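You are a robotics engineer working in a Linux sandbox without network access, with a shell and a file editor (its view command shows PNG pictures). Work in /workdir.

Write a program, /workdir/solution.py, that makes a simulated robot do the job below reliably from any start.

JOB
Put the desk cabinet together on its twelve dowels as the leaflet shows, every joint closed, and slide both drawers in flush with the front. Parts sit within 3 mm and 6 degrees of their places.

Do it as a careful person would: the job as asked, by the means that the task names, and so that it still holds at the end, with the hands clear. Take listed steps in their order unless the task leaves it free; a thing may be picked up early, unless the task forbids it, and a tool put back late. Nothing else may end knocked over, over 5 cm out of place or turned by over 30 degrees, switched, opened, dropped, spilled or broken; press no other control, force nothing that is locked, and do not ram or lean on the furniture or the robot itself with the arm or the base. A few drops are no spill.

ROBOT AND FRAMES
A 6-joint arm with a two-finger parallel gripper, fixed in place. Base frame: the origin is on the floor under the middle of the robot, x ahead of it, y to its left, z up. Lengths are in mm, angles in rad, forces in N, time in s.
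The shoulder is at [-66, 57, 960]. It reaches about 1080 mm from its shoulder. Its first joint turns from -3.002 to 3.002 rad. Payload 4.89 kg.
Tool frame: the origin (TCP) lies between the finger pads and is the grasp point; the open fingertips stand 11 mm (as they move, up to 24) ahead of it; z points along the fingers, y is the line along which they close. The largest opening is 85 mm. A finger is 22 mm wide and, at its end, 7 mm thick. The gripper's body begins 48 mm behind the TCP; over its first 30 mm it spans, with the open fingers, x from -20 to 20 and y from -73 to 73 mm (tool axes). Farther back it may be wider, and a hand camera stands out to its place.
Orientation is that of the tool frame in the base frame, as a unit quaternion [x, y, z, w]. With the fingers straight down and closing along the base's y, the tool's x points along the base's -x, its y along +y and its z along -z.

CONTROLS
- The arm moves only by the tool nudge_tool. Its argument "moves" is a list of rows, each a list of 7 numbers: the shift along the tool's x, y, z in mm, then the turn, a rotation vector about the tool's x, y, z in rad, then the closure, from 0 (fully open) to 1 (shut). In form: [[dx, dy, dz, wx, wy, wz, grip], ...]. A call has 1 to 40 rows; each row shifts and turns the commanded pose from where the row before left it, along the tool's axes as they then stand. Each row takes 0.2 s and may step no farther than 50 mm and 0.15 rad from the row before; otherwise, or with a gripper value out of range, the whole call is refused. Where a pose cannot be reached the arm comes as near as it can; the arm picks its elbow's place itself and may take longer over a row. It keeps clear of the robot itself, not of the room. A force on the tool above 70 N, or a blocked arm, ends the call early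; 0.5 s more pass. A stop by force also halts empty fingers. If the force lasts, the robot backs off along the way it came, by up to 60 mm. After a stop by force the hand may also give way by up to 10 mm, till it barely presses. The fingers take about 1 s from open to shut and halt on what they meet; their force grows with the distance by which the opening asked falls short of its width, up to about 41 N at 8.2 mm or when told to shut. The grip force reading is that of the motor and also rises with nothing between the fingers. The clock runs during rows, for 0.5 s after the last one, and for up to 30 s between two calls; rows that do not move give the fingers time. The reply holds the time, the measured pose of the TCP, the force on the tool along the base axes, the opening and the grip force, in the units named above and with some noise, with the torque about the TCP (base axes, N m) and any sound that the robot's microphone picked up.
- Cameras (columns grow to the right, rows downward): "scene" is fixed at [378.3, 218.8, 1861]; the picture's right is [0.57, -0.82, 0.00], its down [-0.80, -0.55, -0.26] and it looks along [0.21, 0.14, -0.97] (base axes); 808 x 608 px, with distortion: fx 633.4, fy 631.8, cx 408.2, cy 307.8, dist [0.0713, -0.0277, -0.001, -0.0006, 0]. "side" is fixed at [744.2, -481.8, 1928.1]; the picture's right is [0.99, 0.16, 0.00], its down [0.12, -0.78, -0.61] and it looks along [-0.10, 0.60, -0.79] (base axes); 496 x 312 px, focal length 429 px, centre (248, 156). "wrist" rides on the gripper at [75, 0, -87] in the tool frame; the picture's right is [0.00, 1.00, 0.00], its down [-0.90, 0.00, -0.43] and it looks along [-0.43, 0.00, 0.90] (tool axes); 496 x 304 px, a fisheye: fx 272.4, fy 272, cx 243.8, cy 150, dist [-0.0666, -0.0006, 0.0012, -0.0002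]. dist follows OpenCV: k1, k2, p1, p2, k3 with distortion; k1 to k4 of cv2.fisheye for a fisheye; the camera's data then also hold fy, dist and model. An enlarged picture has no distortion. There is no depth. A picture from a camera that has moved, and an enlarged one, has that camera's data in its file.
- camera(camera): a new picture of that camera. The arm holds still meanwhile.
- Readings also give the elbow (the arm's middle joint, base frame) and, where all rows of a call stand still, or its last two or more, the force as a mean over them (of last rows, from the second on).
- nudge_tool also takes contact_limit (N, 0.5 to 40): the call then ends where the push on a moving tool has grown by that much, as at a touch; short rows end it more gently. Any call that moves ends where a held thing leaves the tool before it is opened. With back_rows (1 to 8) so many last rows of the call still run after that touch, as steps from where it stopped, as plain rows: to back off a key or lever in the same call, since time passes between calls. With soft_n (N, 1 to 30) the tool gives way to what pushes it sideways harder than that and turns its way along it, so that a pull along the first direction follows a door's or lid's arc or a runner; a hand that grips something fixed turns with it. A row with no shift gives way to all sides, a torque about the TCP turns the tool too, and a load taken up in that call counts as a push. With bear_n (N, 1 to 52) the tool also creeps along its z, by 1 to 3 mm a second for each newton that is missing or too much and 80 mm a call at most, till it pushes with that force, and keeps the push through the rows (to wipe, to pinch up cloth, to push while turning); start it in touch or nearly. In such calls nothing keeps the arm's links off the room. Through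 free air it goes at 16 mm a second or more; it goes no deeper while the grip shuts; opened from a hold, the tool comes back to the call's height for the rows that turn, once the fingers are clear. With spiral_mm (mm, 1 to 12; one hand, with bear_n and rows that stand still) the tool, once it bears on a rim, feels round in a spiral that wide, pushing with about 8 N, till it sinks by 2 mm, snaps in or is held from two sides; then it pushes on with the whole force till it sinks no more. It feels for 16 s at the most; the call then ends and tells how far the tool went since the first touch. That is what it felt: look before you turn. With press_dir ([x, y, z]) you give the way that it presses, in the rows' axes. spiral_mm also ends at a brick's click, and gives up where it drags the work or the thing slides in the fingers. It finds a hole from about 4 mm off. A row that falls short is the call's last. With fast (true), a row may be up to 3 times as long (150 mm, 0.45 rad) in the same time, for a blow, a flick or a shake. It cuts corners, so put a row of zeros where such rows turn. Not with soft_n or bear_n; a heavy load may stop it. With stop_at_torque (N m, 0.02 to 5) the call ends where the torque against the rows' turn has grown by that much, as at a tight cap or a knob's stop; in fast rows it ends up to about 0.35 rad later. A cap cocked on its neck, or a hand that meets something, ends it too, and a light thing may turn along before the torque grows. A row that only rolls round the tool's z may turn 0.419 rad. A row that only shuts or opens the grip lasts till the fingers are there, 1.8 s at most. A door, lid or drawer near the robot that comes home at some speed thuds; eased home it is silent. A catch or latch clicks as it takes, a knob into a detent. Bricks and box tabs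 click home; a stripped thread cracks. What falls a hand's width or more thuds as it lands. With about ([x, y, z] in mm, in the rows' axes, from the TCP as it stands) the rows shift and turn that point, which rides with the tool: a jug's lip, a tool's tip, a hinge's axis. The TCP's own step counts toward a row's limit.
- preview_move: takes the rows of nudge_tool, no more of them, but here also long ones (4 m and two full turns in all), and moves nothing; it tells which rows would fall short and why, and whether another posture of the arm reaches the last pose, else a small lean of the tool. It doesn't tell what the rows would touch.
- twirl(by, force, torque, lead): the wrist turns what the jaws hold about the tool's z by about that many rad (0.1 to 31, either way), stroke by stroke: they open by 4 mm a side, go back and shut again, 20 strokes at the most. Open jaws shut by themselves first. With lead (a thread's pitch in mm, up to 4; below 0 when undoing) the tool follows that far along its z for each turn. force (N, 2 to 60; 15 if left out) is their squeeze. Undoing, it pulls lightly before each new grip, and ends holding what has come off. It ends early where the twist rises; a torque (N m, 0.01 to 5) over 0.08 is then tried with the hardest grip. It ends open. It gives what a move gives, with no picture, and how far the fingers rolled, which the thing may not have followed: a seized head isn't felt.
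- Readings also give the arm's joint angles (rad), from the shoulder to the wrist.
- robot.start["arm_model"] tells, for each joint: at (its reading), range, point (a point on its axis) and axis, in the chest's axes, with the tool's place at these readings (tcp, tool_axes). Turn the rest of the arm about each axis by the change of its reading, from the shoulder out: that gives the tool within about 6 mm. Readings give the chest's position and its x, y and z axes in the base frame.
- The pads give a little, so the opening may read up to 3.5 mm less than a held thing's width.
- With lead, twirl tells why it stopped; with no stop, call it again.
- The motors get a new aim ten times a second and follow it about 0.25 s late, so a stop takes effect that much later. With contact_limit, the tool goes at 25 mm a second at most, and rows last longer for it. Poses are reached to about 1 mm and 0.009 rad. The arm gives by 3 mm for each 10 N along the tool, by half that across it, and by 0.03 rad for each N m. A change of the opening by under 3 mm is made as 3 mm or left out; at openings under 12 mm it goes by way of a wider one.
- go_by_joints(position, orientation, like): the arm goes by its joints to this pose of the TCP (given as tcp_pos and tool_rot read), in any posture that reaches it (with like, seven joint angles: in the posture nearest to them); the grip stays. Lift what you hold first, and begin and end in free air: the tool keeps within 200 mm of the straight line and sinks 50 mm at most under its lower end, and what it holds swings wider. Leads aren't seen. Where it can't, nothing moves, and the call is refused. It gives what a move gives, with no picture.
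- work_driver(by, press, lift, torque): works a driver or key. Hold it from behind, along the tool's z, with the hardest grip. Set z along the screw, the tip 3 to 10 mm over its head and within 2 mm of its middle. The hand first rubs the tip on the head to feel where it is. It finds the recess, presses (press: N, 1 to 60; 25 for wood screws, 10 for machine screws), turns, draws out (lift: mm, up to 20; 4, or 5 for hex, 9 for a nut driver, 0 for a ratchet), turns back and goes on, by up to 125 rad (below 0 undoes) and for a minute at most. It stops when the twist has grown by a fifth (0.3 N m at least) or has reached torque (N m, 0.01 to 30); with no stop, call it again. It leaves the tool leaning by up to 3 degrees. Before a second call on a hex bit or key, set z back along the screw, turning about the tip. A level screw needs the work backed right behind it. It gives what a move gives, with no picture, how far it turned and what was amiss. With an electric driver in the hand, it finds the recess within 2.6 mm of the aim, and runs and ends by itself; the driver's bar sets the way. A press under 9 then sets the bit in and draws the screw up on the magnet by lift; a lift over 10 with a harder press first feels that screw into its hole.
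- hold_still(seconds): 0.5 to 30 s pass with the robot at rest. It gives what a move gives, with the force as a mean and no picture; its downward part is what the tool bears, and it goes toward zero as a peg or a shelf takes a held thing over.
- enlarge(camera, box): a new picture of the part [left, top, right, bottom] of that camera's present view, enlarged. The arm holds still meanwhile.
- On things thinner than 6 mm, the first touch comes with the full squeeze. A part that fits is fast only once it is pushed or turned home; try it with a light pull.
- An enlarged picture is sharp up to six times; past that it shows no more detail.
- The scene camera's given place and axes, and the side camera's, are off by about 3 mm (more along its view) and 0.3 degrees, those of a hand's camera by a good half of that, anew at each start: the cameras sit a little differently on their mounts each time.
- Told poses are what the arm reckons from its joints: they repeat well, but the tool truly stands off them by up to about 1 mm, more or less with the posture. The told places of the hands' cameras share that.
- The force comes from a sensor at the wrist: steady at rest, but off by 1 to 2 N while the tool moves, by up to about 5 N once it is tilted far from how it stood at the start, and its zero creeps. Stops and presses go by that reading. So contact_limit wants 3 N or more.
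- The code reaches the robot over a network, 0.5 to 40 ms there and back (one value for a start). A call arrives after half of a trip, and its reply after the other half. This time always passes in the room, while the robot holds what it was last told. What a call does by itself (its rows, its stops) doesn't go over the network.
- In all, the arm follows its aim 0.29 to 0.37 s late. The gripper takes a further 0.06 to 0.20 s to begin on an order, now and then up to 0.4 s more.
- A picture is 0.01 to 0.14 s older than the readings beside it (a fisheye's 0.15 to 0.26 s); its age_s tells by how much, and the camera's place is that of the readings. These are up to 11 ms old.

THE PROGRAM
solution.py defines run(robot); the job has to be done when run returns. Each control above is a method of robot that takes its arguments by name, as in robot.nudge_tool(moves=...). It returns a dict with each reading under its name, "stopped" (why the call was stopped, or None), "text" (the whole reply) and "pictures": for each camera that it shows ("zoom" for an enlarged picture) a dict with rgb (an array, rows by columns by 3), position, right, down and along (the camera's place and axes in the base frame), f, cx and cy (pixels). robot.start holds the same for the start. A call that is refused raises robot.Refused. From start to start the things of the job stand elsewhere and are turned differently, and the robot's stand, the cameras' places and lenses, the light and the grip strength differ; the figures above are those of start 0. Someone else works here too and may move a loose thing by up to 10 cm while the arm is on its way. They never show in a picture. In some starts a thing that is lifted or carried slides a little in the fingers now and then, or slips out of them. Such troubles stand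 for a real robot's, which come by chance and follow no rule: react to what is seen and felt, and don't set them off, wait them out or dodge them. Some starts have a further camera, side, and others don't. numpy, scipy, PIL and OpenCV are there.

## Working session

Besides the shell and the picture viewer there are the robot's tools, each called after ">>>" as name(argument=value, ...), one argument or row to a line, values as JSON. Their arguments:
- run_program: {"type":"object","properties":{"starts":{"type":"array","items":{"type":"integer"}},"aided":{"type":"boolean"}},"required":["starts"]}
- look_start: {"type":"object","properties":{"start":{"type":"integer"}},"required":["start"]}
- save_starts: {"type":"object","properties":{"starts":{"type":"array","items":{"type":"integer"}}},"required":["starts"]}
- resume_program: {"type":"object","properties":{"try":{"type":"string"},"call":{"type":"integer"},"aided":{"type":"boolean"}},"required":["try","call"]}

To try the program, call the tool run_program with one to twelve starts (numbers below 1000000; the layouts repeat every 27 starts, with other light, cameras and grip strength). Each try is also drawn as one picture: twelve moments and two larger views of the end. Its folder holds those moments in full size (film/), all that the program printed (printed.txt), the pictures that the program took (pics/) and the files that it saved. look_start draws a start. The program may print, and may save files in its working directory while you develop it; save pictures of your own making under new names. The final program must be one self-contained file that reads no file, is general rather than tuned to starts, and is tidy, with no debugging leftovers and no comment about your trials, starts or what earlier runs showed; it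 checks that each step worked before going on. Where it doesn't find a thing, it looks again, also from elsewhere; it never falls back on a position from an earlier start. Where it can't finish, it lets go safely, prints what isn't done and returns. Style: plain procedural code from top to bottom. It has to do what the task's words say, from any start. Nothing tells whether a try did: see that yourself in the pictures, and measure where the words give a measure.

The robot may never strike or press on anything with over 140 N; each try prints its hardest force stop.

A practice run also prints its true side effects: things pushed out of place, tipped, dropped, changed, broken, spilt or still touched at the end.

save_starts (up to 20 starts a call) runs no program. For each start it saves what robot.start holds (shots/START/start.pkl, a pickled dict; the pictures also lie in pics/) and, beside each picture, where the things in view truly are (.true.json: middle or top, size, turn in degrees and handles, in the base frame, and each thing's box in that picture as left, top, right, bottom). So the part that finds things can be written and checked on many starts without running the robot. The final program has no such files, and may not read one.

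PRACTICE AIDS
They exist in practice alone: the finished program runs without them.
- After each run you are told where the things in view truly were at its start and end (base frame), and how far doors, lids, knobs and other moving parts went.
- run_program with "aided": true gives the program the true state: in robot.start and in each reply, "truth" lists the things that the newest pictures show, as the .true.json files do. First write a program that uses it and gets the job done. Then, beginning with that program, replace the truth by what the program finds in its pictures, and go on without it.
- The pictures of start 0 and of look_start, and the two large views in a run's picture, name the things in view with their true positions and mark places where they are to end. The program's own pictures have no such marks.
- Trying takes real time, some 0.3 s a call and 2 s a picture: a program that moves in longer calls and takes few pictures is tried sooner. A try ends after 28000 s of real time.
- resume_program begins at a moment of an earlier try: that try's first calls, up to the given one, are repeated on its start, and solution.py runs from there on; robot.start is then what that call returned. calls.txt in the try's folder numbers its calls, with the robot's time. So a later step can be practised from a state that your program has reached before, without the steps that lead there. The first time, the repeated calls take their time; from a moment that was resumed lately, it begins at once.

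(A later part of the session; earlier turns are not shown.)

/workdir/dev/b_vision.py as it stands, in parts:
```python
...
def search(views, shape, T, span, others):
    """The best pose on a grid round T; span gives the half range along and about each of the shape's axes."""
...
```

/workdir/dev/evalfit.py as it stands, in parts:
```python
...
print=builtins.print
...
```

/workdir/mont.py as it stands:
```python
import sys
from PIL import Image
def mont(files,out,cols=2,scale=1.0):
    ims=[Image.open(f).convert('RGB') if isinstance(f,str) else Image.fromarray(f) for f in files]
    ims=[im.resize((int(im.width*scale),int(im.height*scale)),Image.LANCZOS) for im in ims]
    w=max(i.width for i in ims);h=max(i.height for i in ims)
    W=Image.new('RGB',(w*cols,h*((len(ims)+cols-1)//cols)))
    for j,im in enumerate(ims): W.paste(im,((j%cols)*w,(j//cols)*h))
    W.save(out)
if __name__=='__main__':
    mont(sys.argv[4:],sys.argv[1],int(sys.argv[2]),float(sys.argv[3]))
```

View /workdir/pics/a.png

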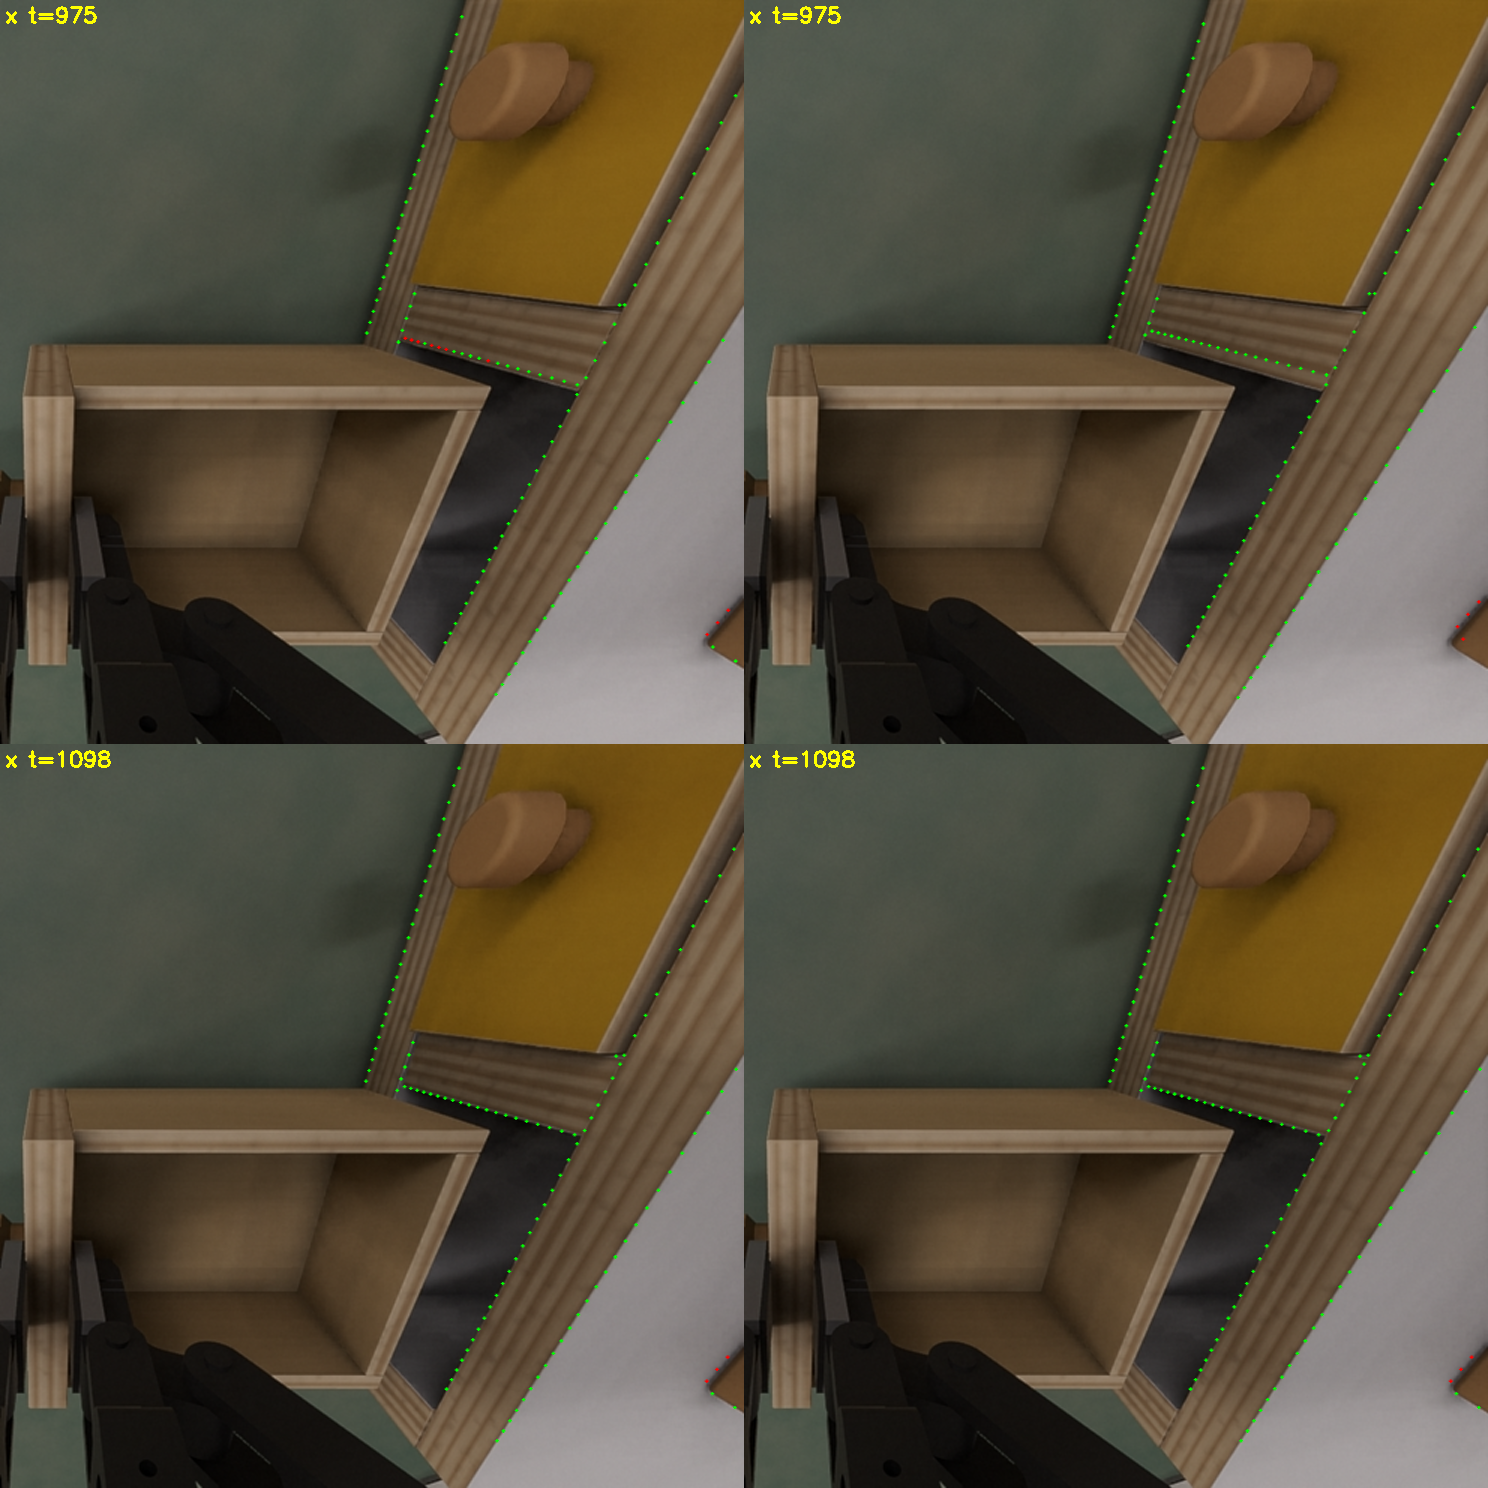

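```bash
cd /workdir; cat > show.py <<'EOF'
"""show.py COLS SCALE RUN:t0-t1[:word] ... -> pics/a.png"""
import sys,glob,os
from mont import mont
fs=[]
for a in sys.argv[3:]:
    p=a.split(':'); t=[float(x) for x in p[1].split('-')]; t=[t[0]-1,t[-1]+0.1]
    fs+=[f for f in sorted(glob.glob('/workdir/runs/%s*/f[0-9]*.jpg'%p[0])) if t[0]<=int(os.path.basename(f)[1:].split('_')[0])<=t[1] and (len(p)<3 or p[2] in os.path.basename(f))]
if os.path.exists('pics/a.png'): os.remove('pics/a.png')
print([os.path.basename(f) for f in fs]); mont(fs[:12],'/workdir/pics/a.png',int(sys.argv[1]),float(sys.argv[2]))
EOF
python3 show.py 3 0.7 022_start2:414:held 021_start1:745:held 021_start1:287:held 022_start5:1555 022_start5:1520-1524
```

```text
['f0413_028_held_upright_3.jpg', 'f0745_060_held_dowel_8.jpg', 'f0287_021_held_dowel_6.jpg', 'f1554_146_base.jpg', 'f1524_144_base.jpg']
```

View /workdir/pics/a.png

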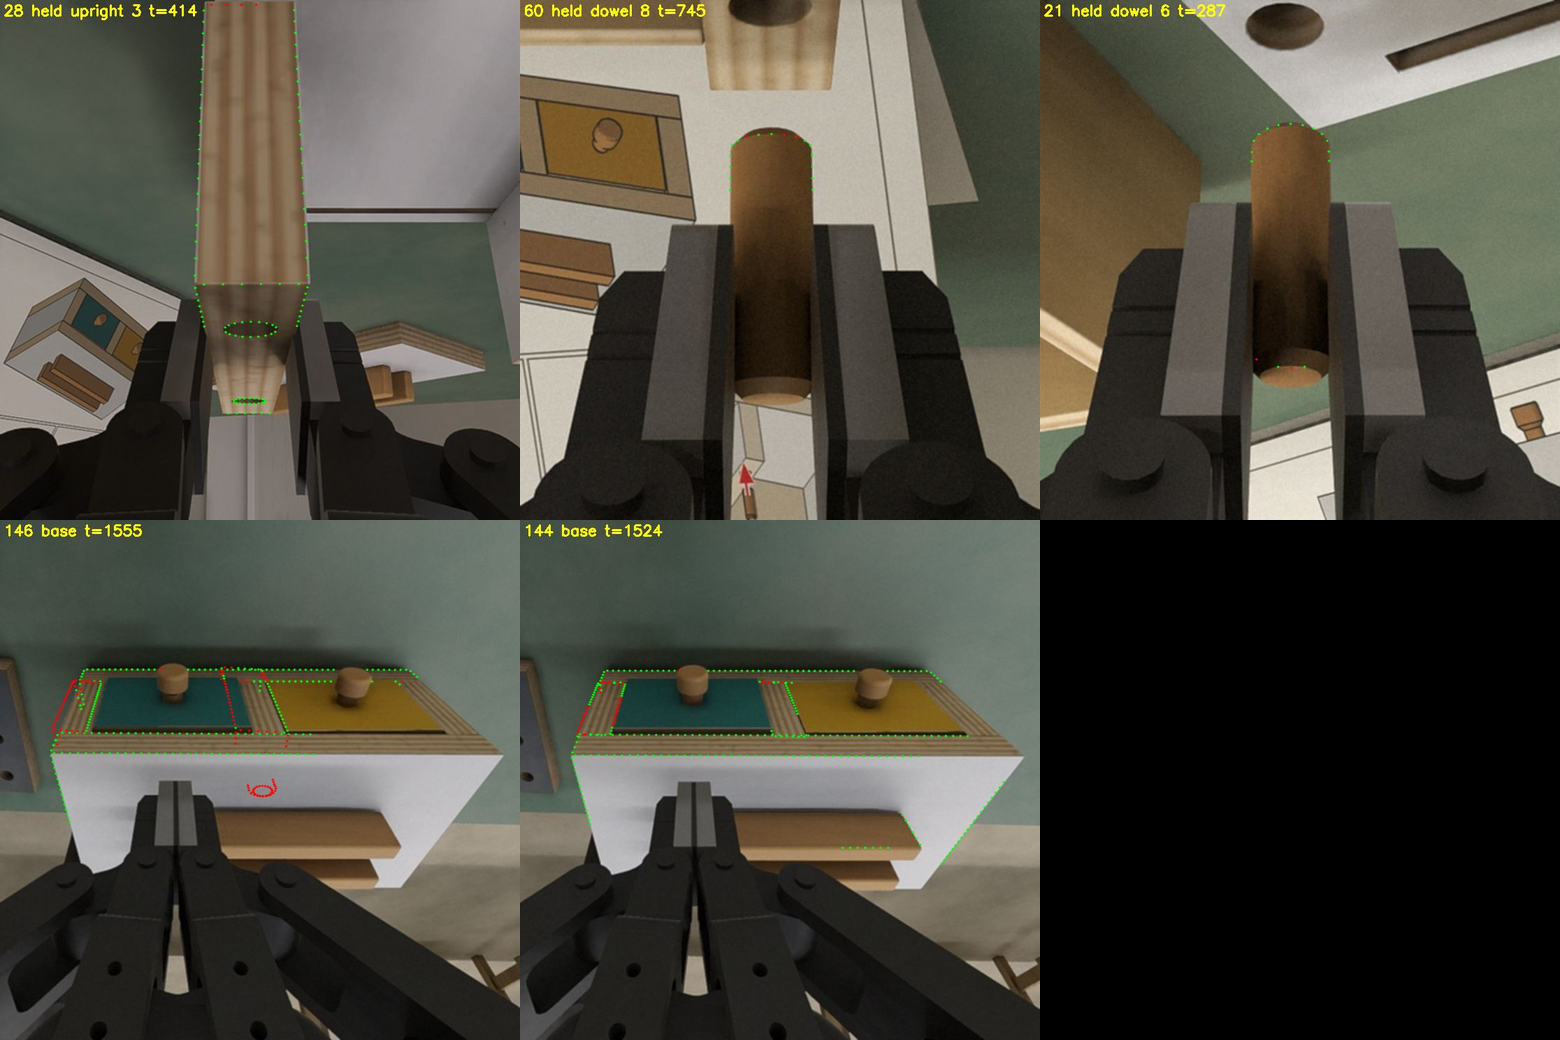

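```bash
cd /workdir; awk '/=== step 24 /,/=== step 25 /' runs/022_start5/log.txt | grep -v "  check " | cut -c1-150 | uniq | awk 'NR<45 || /proud|!!!|mv|pick/' | head -120
```

```text
[1459] === step 24 check the drawers () real 1566 cpu 97
[1470]   look base [-0.1 -0.4 -0.2] 0 0.88
[1470]   base alone [ 0.  -0.1 -0.1] 2 0.85
[1470]   seat top [ 0.3 -0.  -0.1] [-0.1  0.4 -0.7] 0.92
[1470]   seat upright 1 [-0.3  0.4 -0. ] [ 0.9  0.4 -6.5] 0.85
[1470]   seat upright 3 [-0.  -0.1  0. ] [-0.8 -0.4 -7.2] 0.9
[1470]   seat upright 2 [-0.   0.2 -0. ] [-0.5  0.   4.9] 0.79
[1470]   seat yellow drawer [-0.2  0.1 -0.1] [ 2.6 -0.9  3.8] 0.93
[1470]   proud -0.74
[1472]   look base [ 0.2  0.5 -0.1] -1 0.89
[1472]   base alone [-0.1  0.2 -0.2] -2 0.86
[1472]   seat top [-0.3  0.   0. ] [0.3 0.3 0.4] 0.94
[1472]   seat upright 1 [ 0.4 -0.1  0. ] [ 0.2 -0.2  3.9] 0.89
[1472]   seat upright 3 [ 0.1  0.3 -0. ] [ 0.1 -0.6  5.3] 0.88
[1472]   seat upright 2 [ 0.  -0.1  0. ] [ 0.5 -0.  -2.7] 0.92
[1472]   seat teal drawer [ 0.1  0.  -0.1] [-1.4 -0.  -0. ] 0.93
[1472]   proud 1.87
[1480]   look base [ 0.1  0.  -0.1] 0 0.89
[1480]   base alone [-0.   0.  -0.2] 0 0.86
[1480]   seat top [-0.   0.  -0.1] [-0.4  0.1  0.3] 0.93
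[1480]   seat upright 1 [ 0.1  0.1 -0. ] [ 0.1 -0.3  2.3] 0.89
[1480]   seat upright 3 [-0.3  0.   0. ] [ 1.4  1.  -0.4] 0.92
[1480]   seat upright 2 [-0.  -0.1  0. ] [ 0.6  0.3 -2.9] 0.9
[1480]   seat teal drawer [-0.  -0.7 -0.2] [0.5 0.  1.1] 0.94
[1480]   proud 1.71
[1488]   look base [-0.2  0.2  0.1] -1 0.88
[1488]   base alone [-0.   0.2 -0.2] 0 0.85
[1488]   seat top [-0.   0.   0.1] [ 0.4 -0.3 -0. ] 0.93
[1488]   seat upright 1 [-0.  -0.1  0. ] [ 0.4 -0.3  0.6] 0.87
[1488]   seat upright 3 [ 0.1 -0.1  0. ] [1.3 0.3 3.7] 0.91
[1488]   seat upright 2 [ 0.  -0.3  0. ] [ 0.6  0.3 -4.3] 0.89
[1488]   seat teal drawer [ 0.1 -1.  -0. ] [-1.2 -0.2 -1. ] 0.93
[1488]   proud 1.36
[1490]   look base [-0.1 -0.4 -0.2] 1 0.88
[1490]   base alone [ 0.2 -0.  -0.1] 2 0.86
[1490]   seat top [ 0.4 -0.1 -0. ] [-0.6  0.1 -1.5] 0.93
[1490]   seat upright 1 [-0.3  0.3 -0. ] [ 1.  -0.7 -7.8] 0.82
[1490]   seat upright 3 [ 0.1 -0.1  0. ] [ -2.2  -0.4 -12. ] 0.88
[1490]   seat upright 2 [-0.3  0.4 -0.1] [-0.7  0.8  2. ] 0.79
[1490]   seat yellow drawer [ 0.1  0.1 -0. ] [ 0.1  0.9 -3.5] 0.93
[1490]   proud -0.89
[1492]   look base [0.5 0.3 0. ] 0 0.89
[1492]   base alone [-0.2  0.2 -0.2] -3 0.86
[1492]   seat top [-0.3  0.1  0.1] [ 0.2 -0.6  1.6] 0.93
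[1492]   proud 1.31
[1500]   proud 1.17
[1502]   proud -0.92
[1504]   proud 1.29
[1512]   proud 1.18
[1514]   proud -0.73
[1516]   proud 1.22
[1524]   proud 1.11
[1524] !!!! check the drawers: the drawers do not stay flush
[1552]   proud -0.71
[1555]   proud 1.15
```

```bash
cd /workdir; awk '/^\[1524\]/,/=== step 25 /' runs/022_start5/log.txt | cut -c1-150 | uniq | head -60;  awk '/=== step 12 /,/=== step 13 /' runs/022_start5/log.txt | grep -v "  check "| cut -c1-190 | uniq
```

```text
[1524]   look base [ 0.3 -0.2 -0.6] 0 0.83
[1524]   look base [ 0.6 -0.2 -0.5] -3 0.82
[1524]   base alone [ 0.1 -0.3 -0.2] -2 0.84
[1524]   seat top [-0.2 -0.2 -0.3] [0.  0.3 1.1] 0.94
[1524]   seat upright 1 [0. 0. 0.] [-0. -0. -0.] 0.0
[1524]   seat upright 3 [-0.2  0.4 -0. ] [1.1 1.2 5.8] 0.81
[1524]   seat upright 2 [0.6 0.7 0. ] [ 0.   1.4 -5.4] 0.84
[1524]   seat teal drawer [ 0.4 -0.4 -0. ] [ 0.4  0.1 -2.4] 0.95
[1524]   proud 1.11
[1524] !!!! check the drawers: the drawers do not stay flush
[1542]   check leaflet [-0.1  0.4  1.1] 0.99
[1542]   check base [-0.5  1.3  2.8] 0.83
[1542]   check dowel block [-0.3  1.7  1.9] 0.83
[1542]   check rack [0.8 0.2 0.6] 0.9
[1552]   look base [ 0.2 -0.6  0.8] -2 0.7
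[1552]   look base [ 1.1 -1.   1.4] -3 0.73
[1552]   look base [-1.1  0.1  0. ] 7 0.69
[1552]   base alone [ 0.7  0.4 -0.1] 5 0.86
[1552]   seat top [0.4 0.  0.3] [ 1.3  4.6 -3.6] 0.92
[1552]   seat upright 1 [ 0.2  0.  -0. ] [ 0.5  0.3 -0.7] 0.85
[1552]   seat upright 3 [-0.3  0.9  0. ] [-0.3 -1.4 10.7] 0.64
[1552]   seat upright 2 [ 1.5 -0.4  0.2] [ 0.3  4.  13.6] 0.43
[1552]   seat yellow drawer [ 0.2 -0.   0. ] [0.4 0.3 0. ] 0.93
[1552]   proud -0.71
[1555]   look base [0.3 0.5 0. ] -1 0.62
[1555]   look base [0.4 0.5 0. ] -1 0.62
[1555]   base alone [ 0.2  0.1 -0.1] -1 0.88
[1555]   seat top [ 0.5 -0.1 -0. ] [-0.4  1.   6.3] 0.94
[1555]   seat upright 1 [0. 0. 0.] [-0.  0.  0.] 0.0
[1555]   seat upright 3 [-1.2 -1.5  0.1] [ 2.  -2.9  1.6] 0.49
[1555]   seat upright 2 [-0.9  0.2 -0.1] [-0.2 -0.7 -4.8] 0.42
[1555]   seat teal drawer [-0.3 -0.   0.1] [-1.8 -0.8  0.5] 0.95
[1555]   proud 1.15
[1555] === step 25 clear the hand () real 1641 cpu 100
[397] === step 12 back panel (-54.0,) real 374 cpu 15
[397] pick back panel 2 lean 0 room 7.9 [ 0.   0.  68.9]  
[404]   look rack [-0.3 -0.4 -0.3] 0 0.45
[404]   look rack [-1.2 -0.6 -0. ] 5 0.92
[404]   seat back panel 2 [-0.1  0.1  0. ] [-1.  -1.7 -0.9] 0.98
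[409]   gripped 3.8 [0.5 0.1 0.7]
[414]   in hand back panel 2 [-0.3  0.1 -1.1] [ 0.1 -3.2  0.2] 0.88
[414]   look base [-0.2 -0.3 -0.4] -2 0.79
[414]   look base [-0.9  0.2  0.5] 0 0.82
[414]   seat upright 1 [ 0.9 -1.6 -0. ] [  0.3   1.2 -25.5] 0.85
[414]   seat upright 3 [-0.1 -0.3  0.3] [ 0.9  0.3 -0. ] 0.94
[430]   lowered 0.7 [-0.2 -0.3]
[437]   touch 0.47
[439]        press -0.03 [-0.1 -0.2 20.6]
[440]   pressed 0.17
[440] === step 13 back panel (54.0,) real 420 cpu 16
```

```bash
cd /workdir; awk '/=== step 13 /,/=== step 14 /' runs/022_start5/log.txt | grep -v "  check \|   press \|guess"| cut -c1-190 | uniq; awk '/=== step 22 /,/=== step 24 /' runs/022_start5/log.txt | grep -v "  check \|   press \|guess\|seat upr\|seat top\|base alone"| cut -c1-190 | uniq
```

```text
[440] === step 13 back panel (54.0,) real 420 cpu 16
[440] pick back panel 1 lean 20 room 7.9 [ 8.2  0.  67.4]  
[447]   look rack [ 0.1 -0.5 -0.4] -1 0.95
[447]   seat back panel 1 [0.1 0.  0. ] [-0.9 -1.8 -0.4] 0.96
[451]   gripped 3.8 [-1.1  0.   0.6]
[455]      mv {} p [661.2 300.7 906.7] F [ 0.3 -0.6  0.2] M [0.12, 0.05, 0.05] w 0.0 stopped in row 12: the held thing left the tool; the commanded pose is now the measured one
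[455] !!!! back panel: the back panel 1 slipped in the fingers
[485]     inspected back panel 1 [682.4 152.7 783.1] [-96.9  -5.8 -23.8] 0.31 0.31 [-12, -12, -16, -16, -55, -55, -13, -13]
[496]     inspected back panel 1 [514.1 324.  776.1] [ -1.2   0.6 100. ] 0.26 0.26 [-34, -34]
[512]     inspected back panel 1 [557.6 325.1 747. ] [-0.4 96.4 26.7] 0.57 0.57 [42, 42, 42, 42, 40, 40, 40, 14]
[534]     inspected back panel 1 [453.8 372.3 782.5] [-53.5 -20.1  82.1] 0.29 0.29 [-45, -45, -33, -33, -24, -24, -20, -20]
[545]     inspected back panel 1 [480.7 356.6 782. ] [ 2.7  4.6 99.9] 0.22 0.22 [-47, -47]
[560]     inspected back panel 1 [449.6 342.3 792.6] [-93.4 -33.1 -13.4] 0.44 0.44 [20, 20, 29, 29]
[571]     inspected back panel 1 [491.4 391.6 744.2] [-1.6 97.6 21.9] 0.38 0.38 [6, -10, -10]
[590]     inspected back panel 1 [477.7 349.  772.1] [ 46.9 -26.1  84.4] 0.54 0.54 [-31, -31, -20, -20, 42, 42, 64, 64]
[601]     inspected back panel 1 [686.9 148.5 777.2] [ -1.3  -1.9 100. ] 0.41 0.41 [22, 22]
[623]     inspected back panel 1 [461.5 364.3 776.4] [-70.8 -24.9  66.1] 0.5 0.5 [-64, -64, 42, 42, -55, -55, -21, -21]
[641]     inspected back panel 1 [305.6 523.  757.3] [-48.3 -14.7  86.3] 0.49 0.49 [-46, -46, 39, 39, -39, -39, 18, 18]
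[651]     inspected back panel 1 [268.  564.2 745.5] [ -0.7 -11.9  99.3] 0.46 0.46 [7, 7, -40, -40, 30, 30, -12, -12]
[672]     inspected back panel 1 [917.7 176.5 742.3] [  0.1 100.    0. ] 0.8 0.8 [169, 169, 168, 168, 169, 169, 169, 169]
[672] move rack from [966.3  67.6 739.9] to [800.  180.  739.9] [0. 0. 1.] None
[672] pick rack lean 0 room 7.1 [ 0.   0.  23.7]  
[678]   look rack [0.3 0.4 0.1] 0 0.93
[683]   gripped 59.8 [-0.2  0.   0.8]
[688]   in hand rack [0.2 0.3 0.1] [-3.   1.3 -2. ] 0.9
[694] move back panel 1 from [909.5 209.2 742. ] to [837.5 161.  790.4] [-1.  0.  0.] rack
[694] pick back panel 1 lean 50 room 2.5 [-10.8  17.2  33.8]  pinch
[704]   look back panel 1 [-0.4 -0.5  0.4] -3 0.95
[709]   gripped 67.9 [ 0.2 -2.2  1.5]
[718]   in hand back panel 1 [-0.1  0.3 -0.2] [-1.6  7.  -1.6] 0.96
[718]   look rack [ 0.7 -0.8  0.3] 0 0.91
[722]   lowered 16.8 [-0.1  0.2]
[745]      mv {'bear_n': 10, 'spiral_mm': 3, 'press_dir': [0.6477178122151493, 0.0016241179365626757, 0.7618785979276147]} p [805.5 180.6 800.6] F [ 2.3 -4.3  8.3] M [0.19, -0.04, 0.25] w 67
[746]   lowered -0.5 [-0.5  0. ]
[749] pick back panel 1 lean 50 room 4.7 [-15.3   0.   63.3]  
[759]   look rack [-0.3 -0.2  0.1] -6 0.34
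[759]   look rack [-1.  -3.4 -0.4] -9 0.68
[759]   look rack [-1.  -3.4 -0.5] -9 0.69
[759]   seat back panel 1 [0.  0.1 0.1] [-5.9  1.5  1.8] 0.64
[764]   gripped 3.8 [ 1.5 -1.5  0.1]
[770]   in hand back panel 1 [0.2 0.1 0.4] [-2.7 21.2  0.4] 0.68
[770]   in hand back panel 1 [-0.   0.1  1.2] [-2.4  1.9  0.4] 0.9
[770]   look base [ 0.8 -0.3 -0.6] -4 0.85
[770]   look base [ 0.8 -0.3 -0.6] -3 0.85
[770]   seat upright 3 [ 0.1  0.8 -0.2] [ 1.8  0.4 -3.7] 0.89
[770]   seat upright 2 [-0.2  0.3  0. ] [-3.2  2.  -0.6] 0.92
[786]   lowered 8.6 [0.1 0.2]
[804]   touch 0.17
[808]   pressed 0.07
[809] === step 14 upper dowel (-108.0, -40.0, True) real 751 cpu 59
[1228] === step 22 drawer (54.0,) real 1355 cpu 69
[1231]   look base [ 0.7  0.4 -0.3] 1 0.86
[1243] move teal drawer from [1061.7  223.5  739.9] to [920.  120.  739.9] [0. 0. 1.] None
[1243] pick teal drawer lean 20 room 6.6 [-41.2 -32.2  61.5]  
[1252]   look teal drawer [-0.8  0.3 -0.3] 5 0.86
[1252]   look teal drawer [-0.8  0.3 -0.2] 5 0.87
[1256]   gripped 5.9 [-1.  -0.7  2.6]
[1261]      mv {} p [868.8 131.  840. ] F [ 0.8 -1.   1.2] M [0.13, 0.09, 0.14] w 0.0 heard: thud / stopped in row 13: the held thing left the tool; the commanded pose is now the measured on
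[1261] !!!! drawer: the teal drawer slipped in the fingers
[1303]     inspected teal drawer [924.2 102.9 769.1] [ -0.6   0.4 100. ] 0.8 0.8 [322, 322, 182, 182, 323, 323, 320, 320]
[1309]   look base [-0.2 -0.1 -0. ] 0 0.89
[1309] pick teal drawer lean 0 room 3.6 [  0.  -51.5  68. ]  
[1315]   look teal drawer [ 0.  -0.3  0. ] -2 0.96
[1319]   gripped 11.9 [-0.4  0.   0.3]
[1332]   in hand teal drawer [0.1 0.2 0.5] [ 4.  16.6  2.1] 0.44
[1332]   in hand teal drawer [-0.2  0.3  6. ] [ 6.3 -0.3 -2.7] 0.95
[1332]   look base [-0.  -0.1  0. ] -1 0.89
[1340]   drawer depth 77.7 [ 0.3  0.4 -1.5]
[1356]   look base [0.2 0.1 0. ] 1 0.9
[1356]   seat teal drawer [-1.1  0.4 -0.4] [ 1.2 -1.1 -1.1] 0.83
[1356]   proud 37.22
[1365]   look base [ 0.1  0.1 -0.1] 0 0.88
[1365]   seat teal drawer [ 0.5 -0.9 -0.6] [ 6.9 -1.3  2.7] 0.89
[1365]   proud 4.81
[1374]   look base [ 0.1 -0.  -0.1] 0 0.89
[1374]   seat teal drawer [ 0.1 -1.4 -0.3] [ 1.5 -1.   2.6] 0.91
[1374]   proud 2.12
[1381]   look base [ 0.   0.3 -0.1] -1 0.88
[1381]   seat teal drawer [-0.  -0.9 -0.2] [ 0.  -0.5 -0.8] 0.93
[1381]   proud 1.99
[1389]   look base [0.2 0.1 0. ] 0 0.89
[1389]   seat teal drawer [ 0.1 -0.8 -0.2] [-0.1  0.3 -1.8] 0.93
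[1389]   proud 1.96
[1397]   look base [-0.2  0.   0.1] 0 0.89
[1397]   seat teal drawer [ 0.  -1.2 -0.1] [-1.1 -0.1 -0.2] 0.93
[1397]   proud 1.88
[1397] === step 23 put the rack back () real 1521 cpu 94
[1397] pick rack lean 0 room 7.1 [ 0.   0.  23.7]  
[1405]   look rack [ 0.9 -0.1  0.2] -4 0.94
[1409]   gripped 59.8 [-0.4  0.3 -0.2]
[1412]      mv {} p [840.6 141.7 905.9] F [-0.3  0.9 -0.4] M [-0.13, -0.08, 0.03] w 8.0 heard: thud / stopped in row 6: the held thing left the tool; the commanded pose is now the measured o
[1412] !!!! put the rack back: the rack slipped in the fingers
[1438]     inspected rack [801.  171.8 751.6] [  0.8  -0.  100. ] 0.88 0.88 [182, 182, 182, 182, -28, -28, 182, 182]
[1438] pick rack lean 0 room 7.1 [ 0.   0.  23.7]  
[1443]   look rack [ 0.4 -0.1  0. ] 0 0.94
[1448]   gripped 59.8 [-0.1  0.5  0.3]
[1454]   in hand rack [0.1 0.3 0.2] [ 0.5  0.7 -3.2] 0.89
[1459] === step 24 check the drawers () real 1566 cpu 97
```

View /workdir/runs/022_start5/film.png

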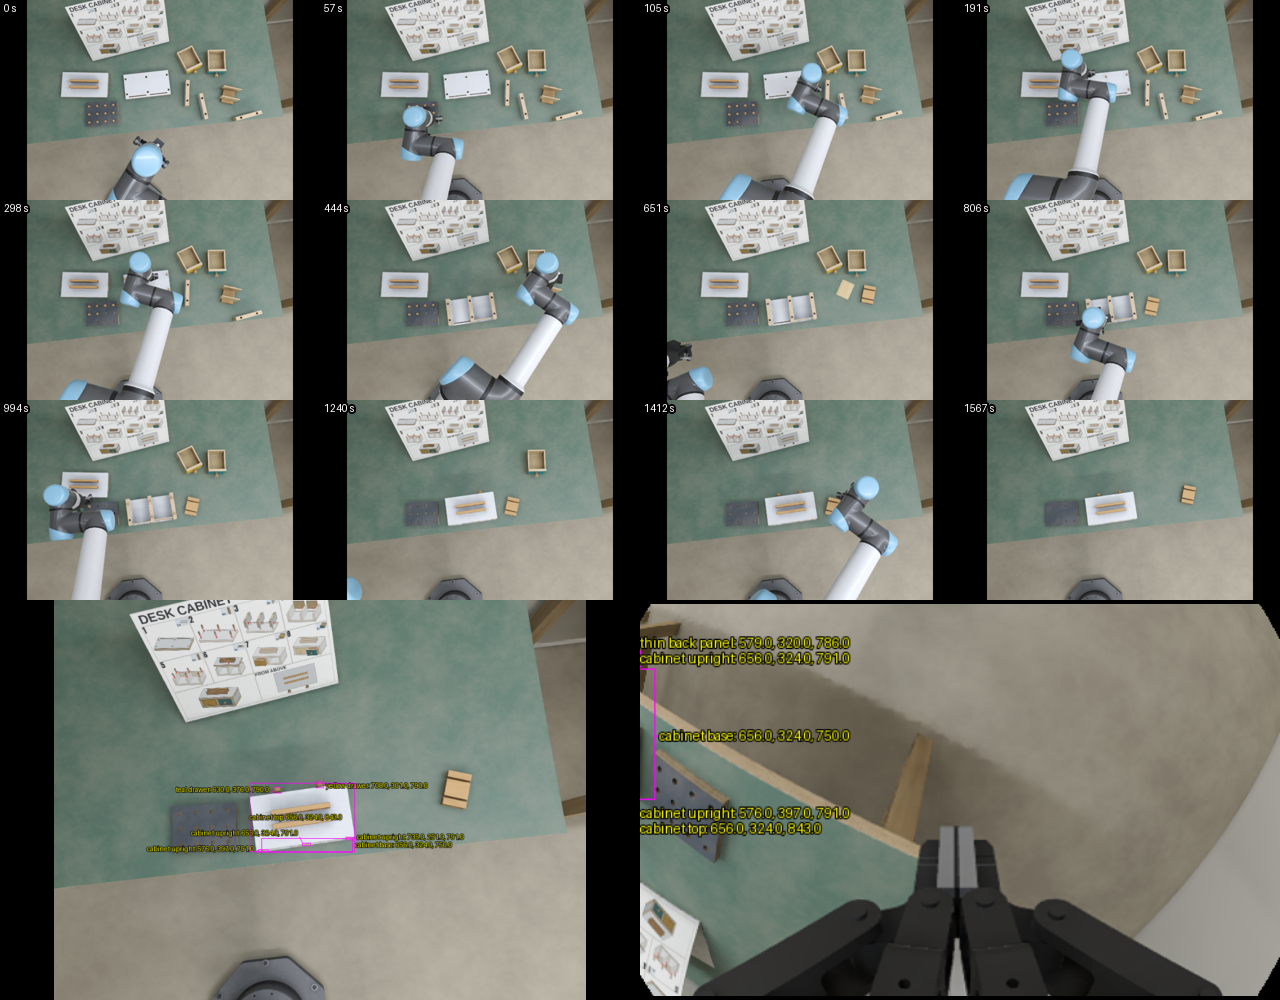

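```bash
cd /workdir; cat > dev/ins.py <<'EOF'
"""Compact trace of the insertions: ins.py WORD RUNS..."""
import sys,re,glob
for run in sys.argv[2:]:
  for d in sorted(glob.glob('/workdir/runs/%s*'%run)):
    out=None
    for l in open(d+'/log.txt'):
        w=l.split()
        if '=== step' in l:
            if out and len(out)>1: print(' '.join(out))
            out=[d.split('/')[-1][4:]+' '+w[3]+':'] if sys.argv[1] in l else None
        elif out is None: continue
        elif 'lowered' in l: out.append('L'+w[2])
        elif w[1]=='press': out.append('%.1f/%.0f'%(float(w[2]),float(l.strip().rstrip(']').split()[-1].lstrip('['))))
        elif 'spiral' in l: out.append('SP'+(re.search(r'first touch: (\[.*?\])',l).group(1).replace(' ','') if 'first touch' in l else ''))
        elif w[1]=='touch': out.append('| T'+w[2])
        elif w[1]=='pressed': out.append('='+w[2])
        elif w[1]=='retreat': out.append('RETREAT')
        elif '!!!!' in l: out.append('!!')
EOF
python3 dev/ins.py dowel 022 | cut -c1-200
```

```text
start2 1: L7.3 7.1/6 SP[-0.6,0.2,-8.7] L-2.3 | T5.9 4.6/21 -0.1/36 =0.5
start2 2: L6.4 6.5/6 5.7/7 5.3/9 5.3/12 5.7/12 5.2/15 3.8/14 3.5/14 | T8.0 5.7/19 0.1/29 -0.1/51 =0.4
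start2 3: L7.3 7.2/7 SP[-0.4,-0.2,-6.5] L0.1 | T6.5 5.8/19 -0.1/28 =0.2
start2 4: L4.9 4.9/10 2.5/12 1.9/15 1.5/16 1.5/15 | T6.1 2.6/15 -0.1/32 =0.3
start2 5: L6.3 6.5/5 5.1/7 5.1/10 5.2/9 4.1/12 2.9/13 2.8/17 | T7.3 5.9/16 -0.2/26 =-0.0
start2 6: L4.4 4.3/8 1.6/12 0.3/12 -1.1/12 | T3.4 0.2/12 -0.1/32 =0.2
start2 14: L-1.7 | T0.22 0.0/23 -0.2/45 =0.12
start2 15: L8.0 6.4/4 5.3/9 5.2/9 3.7/8 2.0/13 0.7/14 0.0/15 -0.7/14 | T10.93 7.4/15 0.3/23 0.0/48 0.0/47 =0.53
start2 16: L6.6 6.4/6 5.0/7 4.6/10 4.6/10 4.6/10 2.7/13 2.2/15 2.2/15 | T14.5 12.7/17 3.8/22 0.0/34 -0.3/48 =0.0
start2 17: L6.7 6.1/4 4.7/8 4.5/10 4.3/10 2.7/12 2.3/16 2.3/16 | T14.16 11.8/16 2.5/19 -0.0/37 =0.26
start2 18: L-1.4 | T-0.08 -0.2/20 =-0.08
start2 19: L7.5 7.5/6 4.9/4 3.7/8 3.0/7 3.0/10 2.9/10 1.4/12 0.6/15 0.6/14 | T11.97 9.0/14 0.2/17 0.1/36 -0.0/47 =0.37
start3 1: L7.7 7.7/7 SP[0.4,1.5,-8.2] L-0.4 | T5.72 5.3/21 -0.4/34 =-0.18
start3 2: L7.6 6.4/4 4.7/7 4.0/7 3.4/10 3.3/10 3.0/11 0.7/11 -1.1/14 | T2.52 -0.5/16 =-0.38
start3 3: L7.7 6.9/3 4.7/6 3.9/6 3.0/9 3.0/9 2.7/10 0.8/12 -0.5/12 | T2.82 -0.4/14 =-0.38
start3 4: L-1.9 | T-0.58 -0.8/21 =-0.58
start3 5: L7.5 7.5/6 5.3/4 3.7/7 3.6/8 3.0/7 0.9/11 0.0/13 -1.3/14 | T2.62 -0.4/13 =-0.28
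start3 6: L7.4 7.4/5 7.3/8 SP[2.7,2.3,-8.1] L-0.8 | T4.22 2.3/15 -0.8/29 =-0.18
start3 14: L6.9 5.7/4 5.3/8 4.6/9 4.5/9 3.9/9 2.6/14 2.2/14 1.1/14 0.7/16 0.7/16 | T11.11 8.0/17 -0.9/21 =-0.69
start3 15: L-1.5 | T-0.22 -0.4/23 =-0.22
start3 16: L7.4 7.2/6 5.4/7 5.4/9 5.4/9 3.6/12 3.2/15 3.2/16 | T13.63 12.0/18 3.3/22 -0.9/34 =-0.57
start3 17: L8.0 7.3/4 5.8/7 5.8/9 5.8/10 3.7/11 3.4/15 2.7/16 2.6/15 | T13.18 11.5/16 2.5/19 -0.5/35 =-0.32
start3 18: L7.7 7.6/6 7.6/9 SP[-0.8,0.3,-4.9] L2.5 2.5/9 2.4/15 | T13.53 13.2/18 6.3/23 -1.0/30 =-0.67
start3 19: L7.3 4.4/0 1.2/0 -1.7/-0 | T-0.84 -1.0/18 =-0.94
start5 1: L-1.2 | T-0.13 -0.2/18 =-0.13
start5 2: L-1.9 | T0.17 -0.0/19 =0.17
start5 3: L-1.5 | T0.07 -0.0/18 =0.07
start5 4: L-1.9 | T0.17 -0.0/20 =0.07
start5 5: L7.3 7.2/4 5.1/7 5.1/9 5.1/8 2.9/12 2.6/15 2.5/15 | T7.07 5.2/15 0.1/25 -0.2/44 =0.17
start5 6: L6.3 5.5/5 5.1/7 4.1/9 4.1/10 4.3/9 2.3/14 1.8/14 0.4/14 0.4/15 | T5.17 1.6/14 -0.2/31 =-0.03
start5 14: L-1.2 | T0.26 0.1/20 -0.0/38 =0.26
start5 15: L-1.1 | T0.14 -0.1/22 =0.14
start5 16: L-1.0 | T0.29 0.1/21 -0.1/40 =0.19
start5 17: L-1.9 | T0.1 -0.1/22 =-0.0
start5 18: L6.3 5.6/4 4.1/8 3.5/9 3.5/9 2.6/8 1.3/12 -0.2/13 | T11.86 8.6/15 -0.2/18 =0.06
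start5 19: L-1.2 | T-0.0 -0.2/24 =-0.1
start6 1: L7.1 7.2/6 6.1/7 5.5/9 5.5/9 5.4/8 4.6/12 3.1/12 3.1/16 | T7.18 7.0/17 1.5/24 -0.2/39 =0.38
start6 2: L6.9 6.1/4 4.9/8 4.4/8 3.0/9 3.0/9 3.0/7 0.6/10 -2.6/11 | T1.56 0.1/16 -0.1/34 =0.16
start6 3: L7.5 7.5/5 7.4/8 SP[0.0,-0.3,-7.9] L-0.4 | T6.36 6.0/16 -0.3/25 =0.36
start6 4: L-0.9 | T0.26 0.1/19 -0.2/39 =0.06
start6 5: L4.6 4.3/8 1.9/11 0.5/13 -0.9/13 | T3.66 0.2/12 -0.0/28 =0.16
start6 6: L7.5 7.5/6 7.4/8 SP[2.1,0.8,-6.9] L0.6 | T6.96 6.7/19 6.1/36 3.6/43 3.2/48 !! | T0.76 0.6/19 -0.0/37 =0.36
start6 14: L-1.7 | T0.84 0.6/22 0.3/43 0.2/50 =0.74
start6 15: L-1.8 | T0.77 0.4/23 0.3/45 =0.57
start6 16: L-1.9 | T0.5 0.3/20 -0.0/40 =0.3
start6 17: L-1.5 | T0.03 -0.2/21 =0.03
start6 18: L7.2 7.0/5 5.4/6 5.4/9 5.3/8 3.0/10 2.6/14 1.4/14 0.9/14 0.6/16 0.5/16 | T12.27 11.4/16 2.0/18 0.2/34 0.1/44 -0.0/47 =0.47
start6 19: L-1.2 | T-0.01 -0.1/19 =-0.01
```

```bash
cd /workdir; for w in upright "back panel" " top "; do python3 dev/ins.py "$w" 021 022 | cut -c1-220; done
```

```text
start1 7: L-0.1 | T-0.31 -0.3/19 =-0.31
start1 9: L17.4 17.3/5 12.2/-0 9.2/-1 6.0/-1 3.6/-2 0.4/-1 -0.3/4 | T-0.41 -0.4/20 =-0.51
start1 10: L0.0 | T-0.31 -0.3/19 =-0.41
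start2 7: L-0.3 | T0.2 0.3/22 0.2/30 =0.2
start2 9: L17.7 17.6/6 SP[0.6,0.0,-17.7] L-0.3 | T0.3 0.2/24 0.2/31 =0.2
start2 10: L18.5 18.5/7 SP[1.3,-1.3,-7.2] L11.0 10.5/9 5.1/6 0.5/8 -1.7/14 | T0.1 0.2/20 0.1/28 =-0.0
start3 7: L17.5 14.8/-1 12.1/-1 9.2/-1 6.0/-1 3.0/-1 0.1/-0 -0.1/7 | T-0.38 -0.4/21 =-0.48
start3 9: L4.5 0.5/2 0.0/13 0.0/17 | T-0.38 -0.4/24 =-0.48
start3 10: L17.5 17.5/5 12.4/-1 9.5/-0 6.1/-1 3.2/-1 0.4/-1 -0.1/4 | T-0.48 -0.4/18 =-0.48
start5 7: L-0.2 | T0.17 0.3/19 0.3/28 =0.17
start5 9: L-0.2 | T0.27 0.4/19 0.4/27 =0.27
start5 10: L-0.1 | T0.47 0.6/20 0.6/29 =0.47
start6 7: L16.5 14.2/2 11.0/1 7.3/0 5.0/0 3.2/4 1.0/4 -0.5/8 | T0.06 0.3/18 0.2/27 =0.16
start6 9: L16.4 14.8/2 11.0/-0 8.1/0 5.0/0 2.1/0 -0.3/2 | T0.26 0.4/18 0.3/27 =0.16
start6 10: L18.7 18.4/6 18.2/9 SP[2.2,-0.6,-17.1] L1.2 -0.1/6 | T0.16 0.3/18 0.2/28 =0.16
start1 12: L0.3 | T-0.41 -0.4/16 =-0.41
start1 13: L4.4 4.3/8 RETREAT L-0.1 | T-0.41 -0.6/16 =-0.41
start2 12: L-0.5 | T0.2 -0.1/20 =0.2
start2 13: L-0.5 | T0.1 -0.1/19 =0.1
start3 12: L-0.0 | T-0.38 -0.5/21 =-0.58
start3 13: L0.1 | T-0.58 -0.6/17 =-0.48
start5 12: L0.7 | T0.47 -0.0/21 =0.17
start5 13: !! L16.8 16.5/5 16.5/9 SP[-1.5,-1.8,-0.7] L-0.5 L8.6 5.2/-1 3.4/-0 0.5/2 0.4/10 | T0.17 0.2/21 0.2/21 =0.07
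start6 12: L0.0 | T0.36 0.2/19 0.2/20 =0.36
start6 13: L7.0 5.0/1 2.3/0 -0.2/2 | T0.16 -0.1/18 =0.06
start1 20: L9.4 7.4/1 4.0/1 1.1/0 -0.2/5 | T-0.51 -0.5/19 =-0.61 | T-0.51 -0.4/19 =-0.51
start2 20: L-0.2 | T0.2 0.2/25 0.2/40 =0.1 | T0.2 0.3/19 0.2/36 =0.2
start3 20: L-0.1 | T-0.38 -0.3/23 =-0.38 | T-0.38 -0.3/18 =-0.38
start5 20: L11.5 11.4/7 SP[1.2,-1.5,-11.8] L-0.5 | T0.17 0.3/21 0.2/38 =0.17 | T0.17 0.3/23 0.2/39 =0.17
start6 20: L10.1 7.8/2 6.7/7 6.5/10 6.5/10 6.5/9 6.3/16 5.8/26 5.9/24 | T7.16 0.5/10 0.4/33 0.4/39 =0.26 | T0.26 0.5/19 0.4/37 =0.26
```

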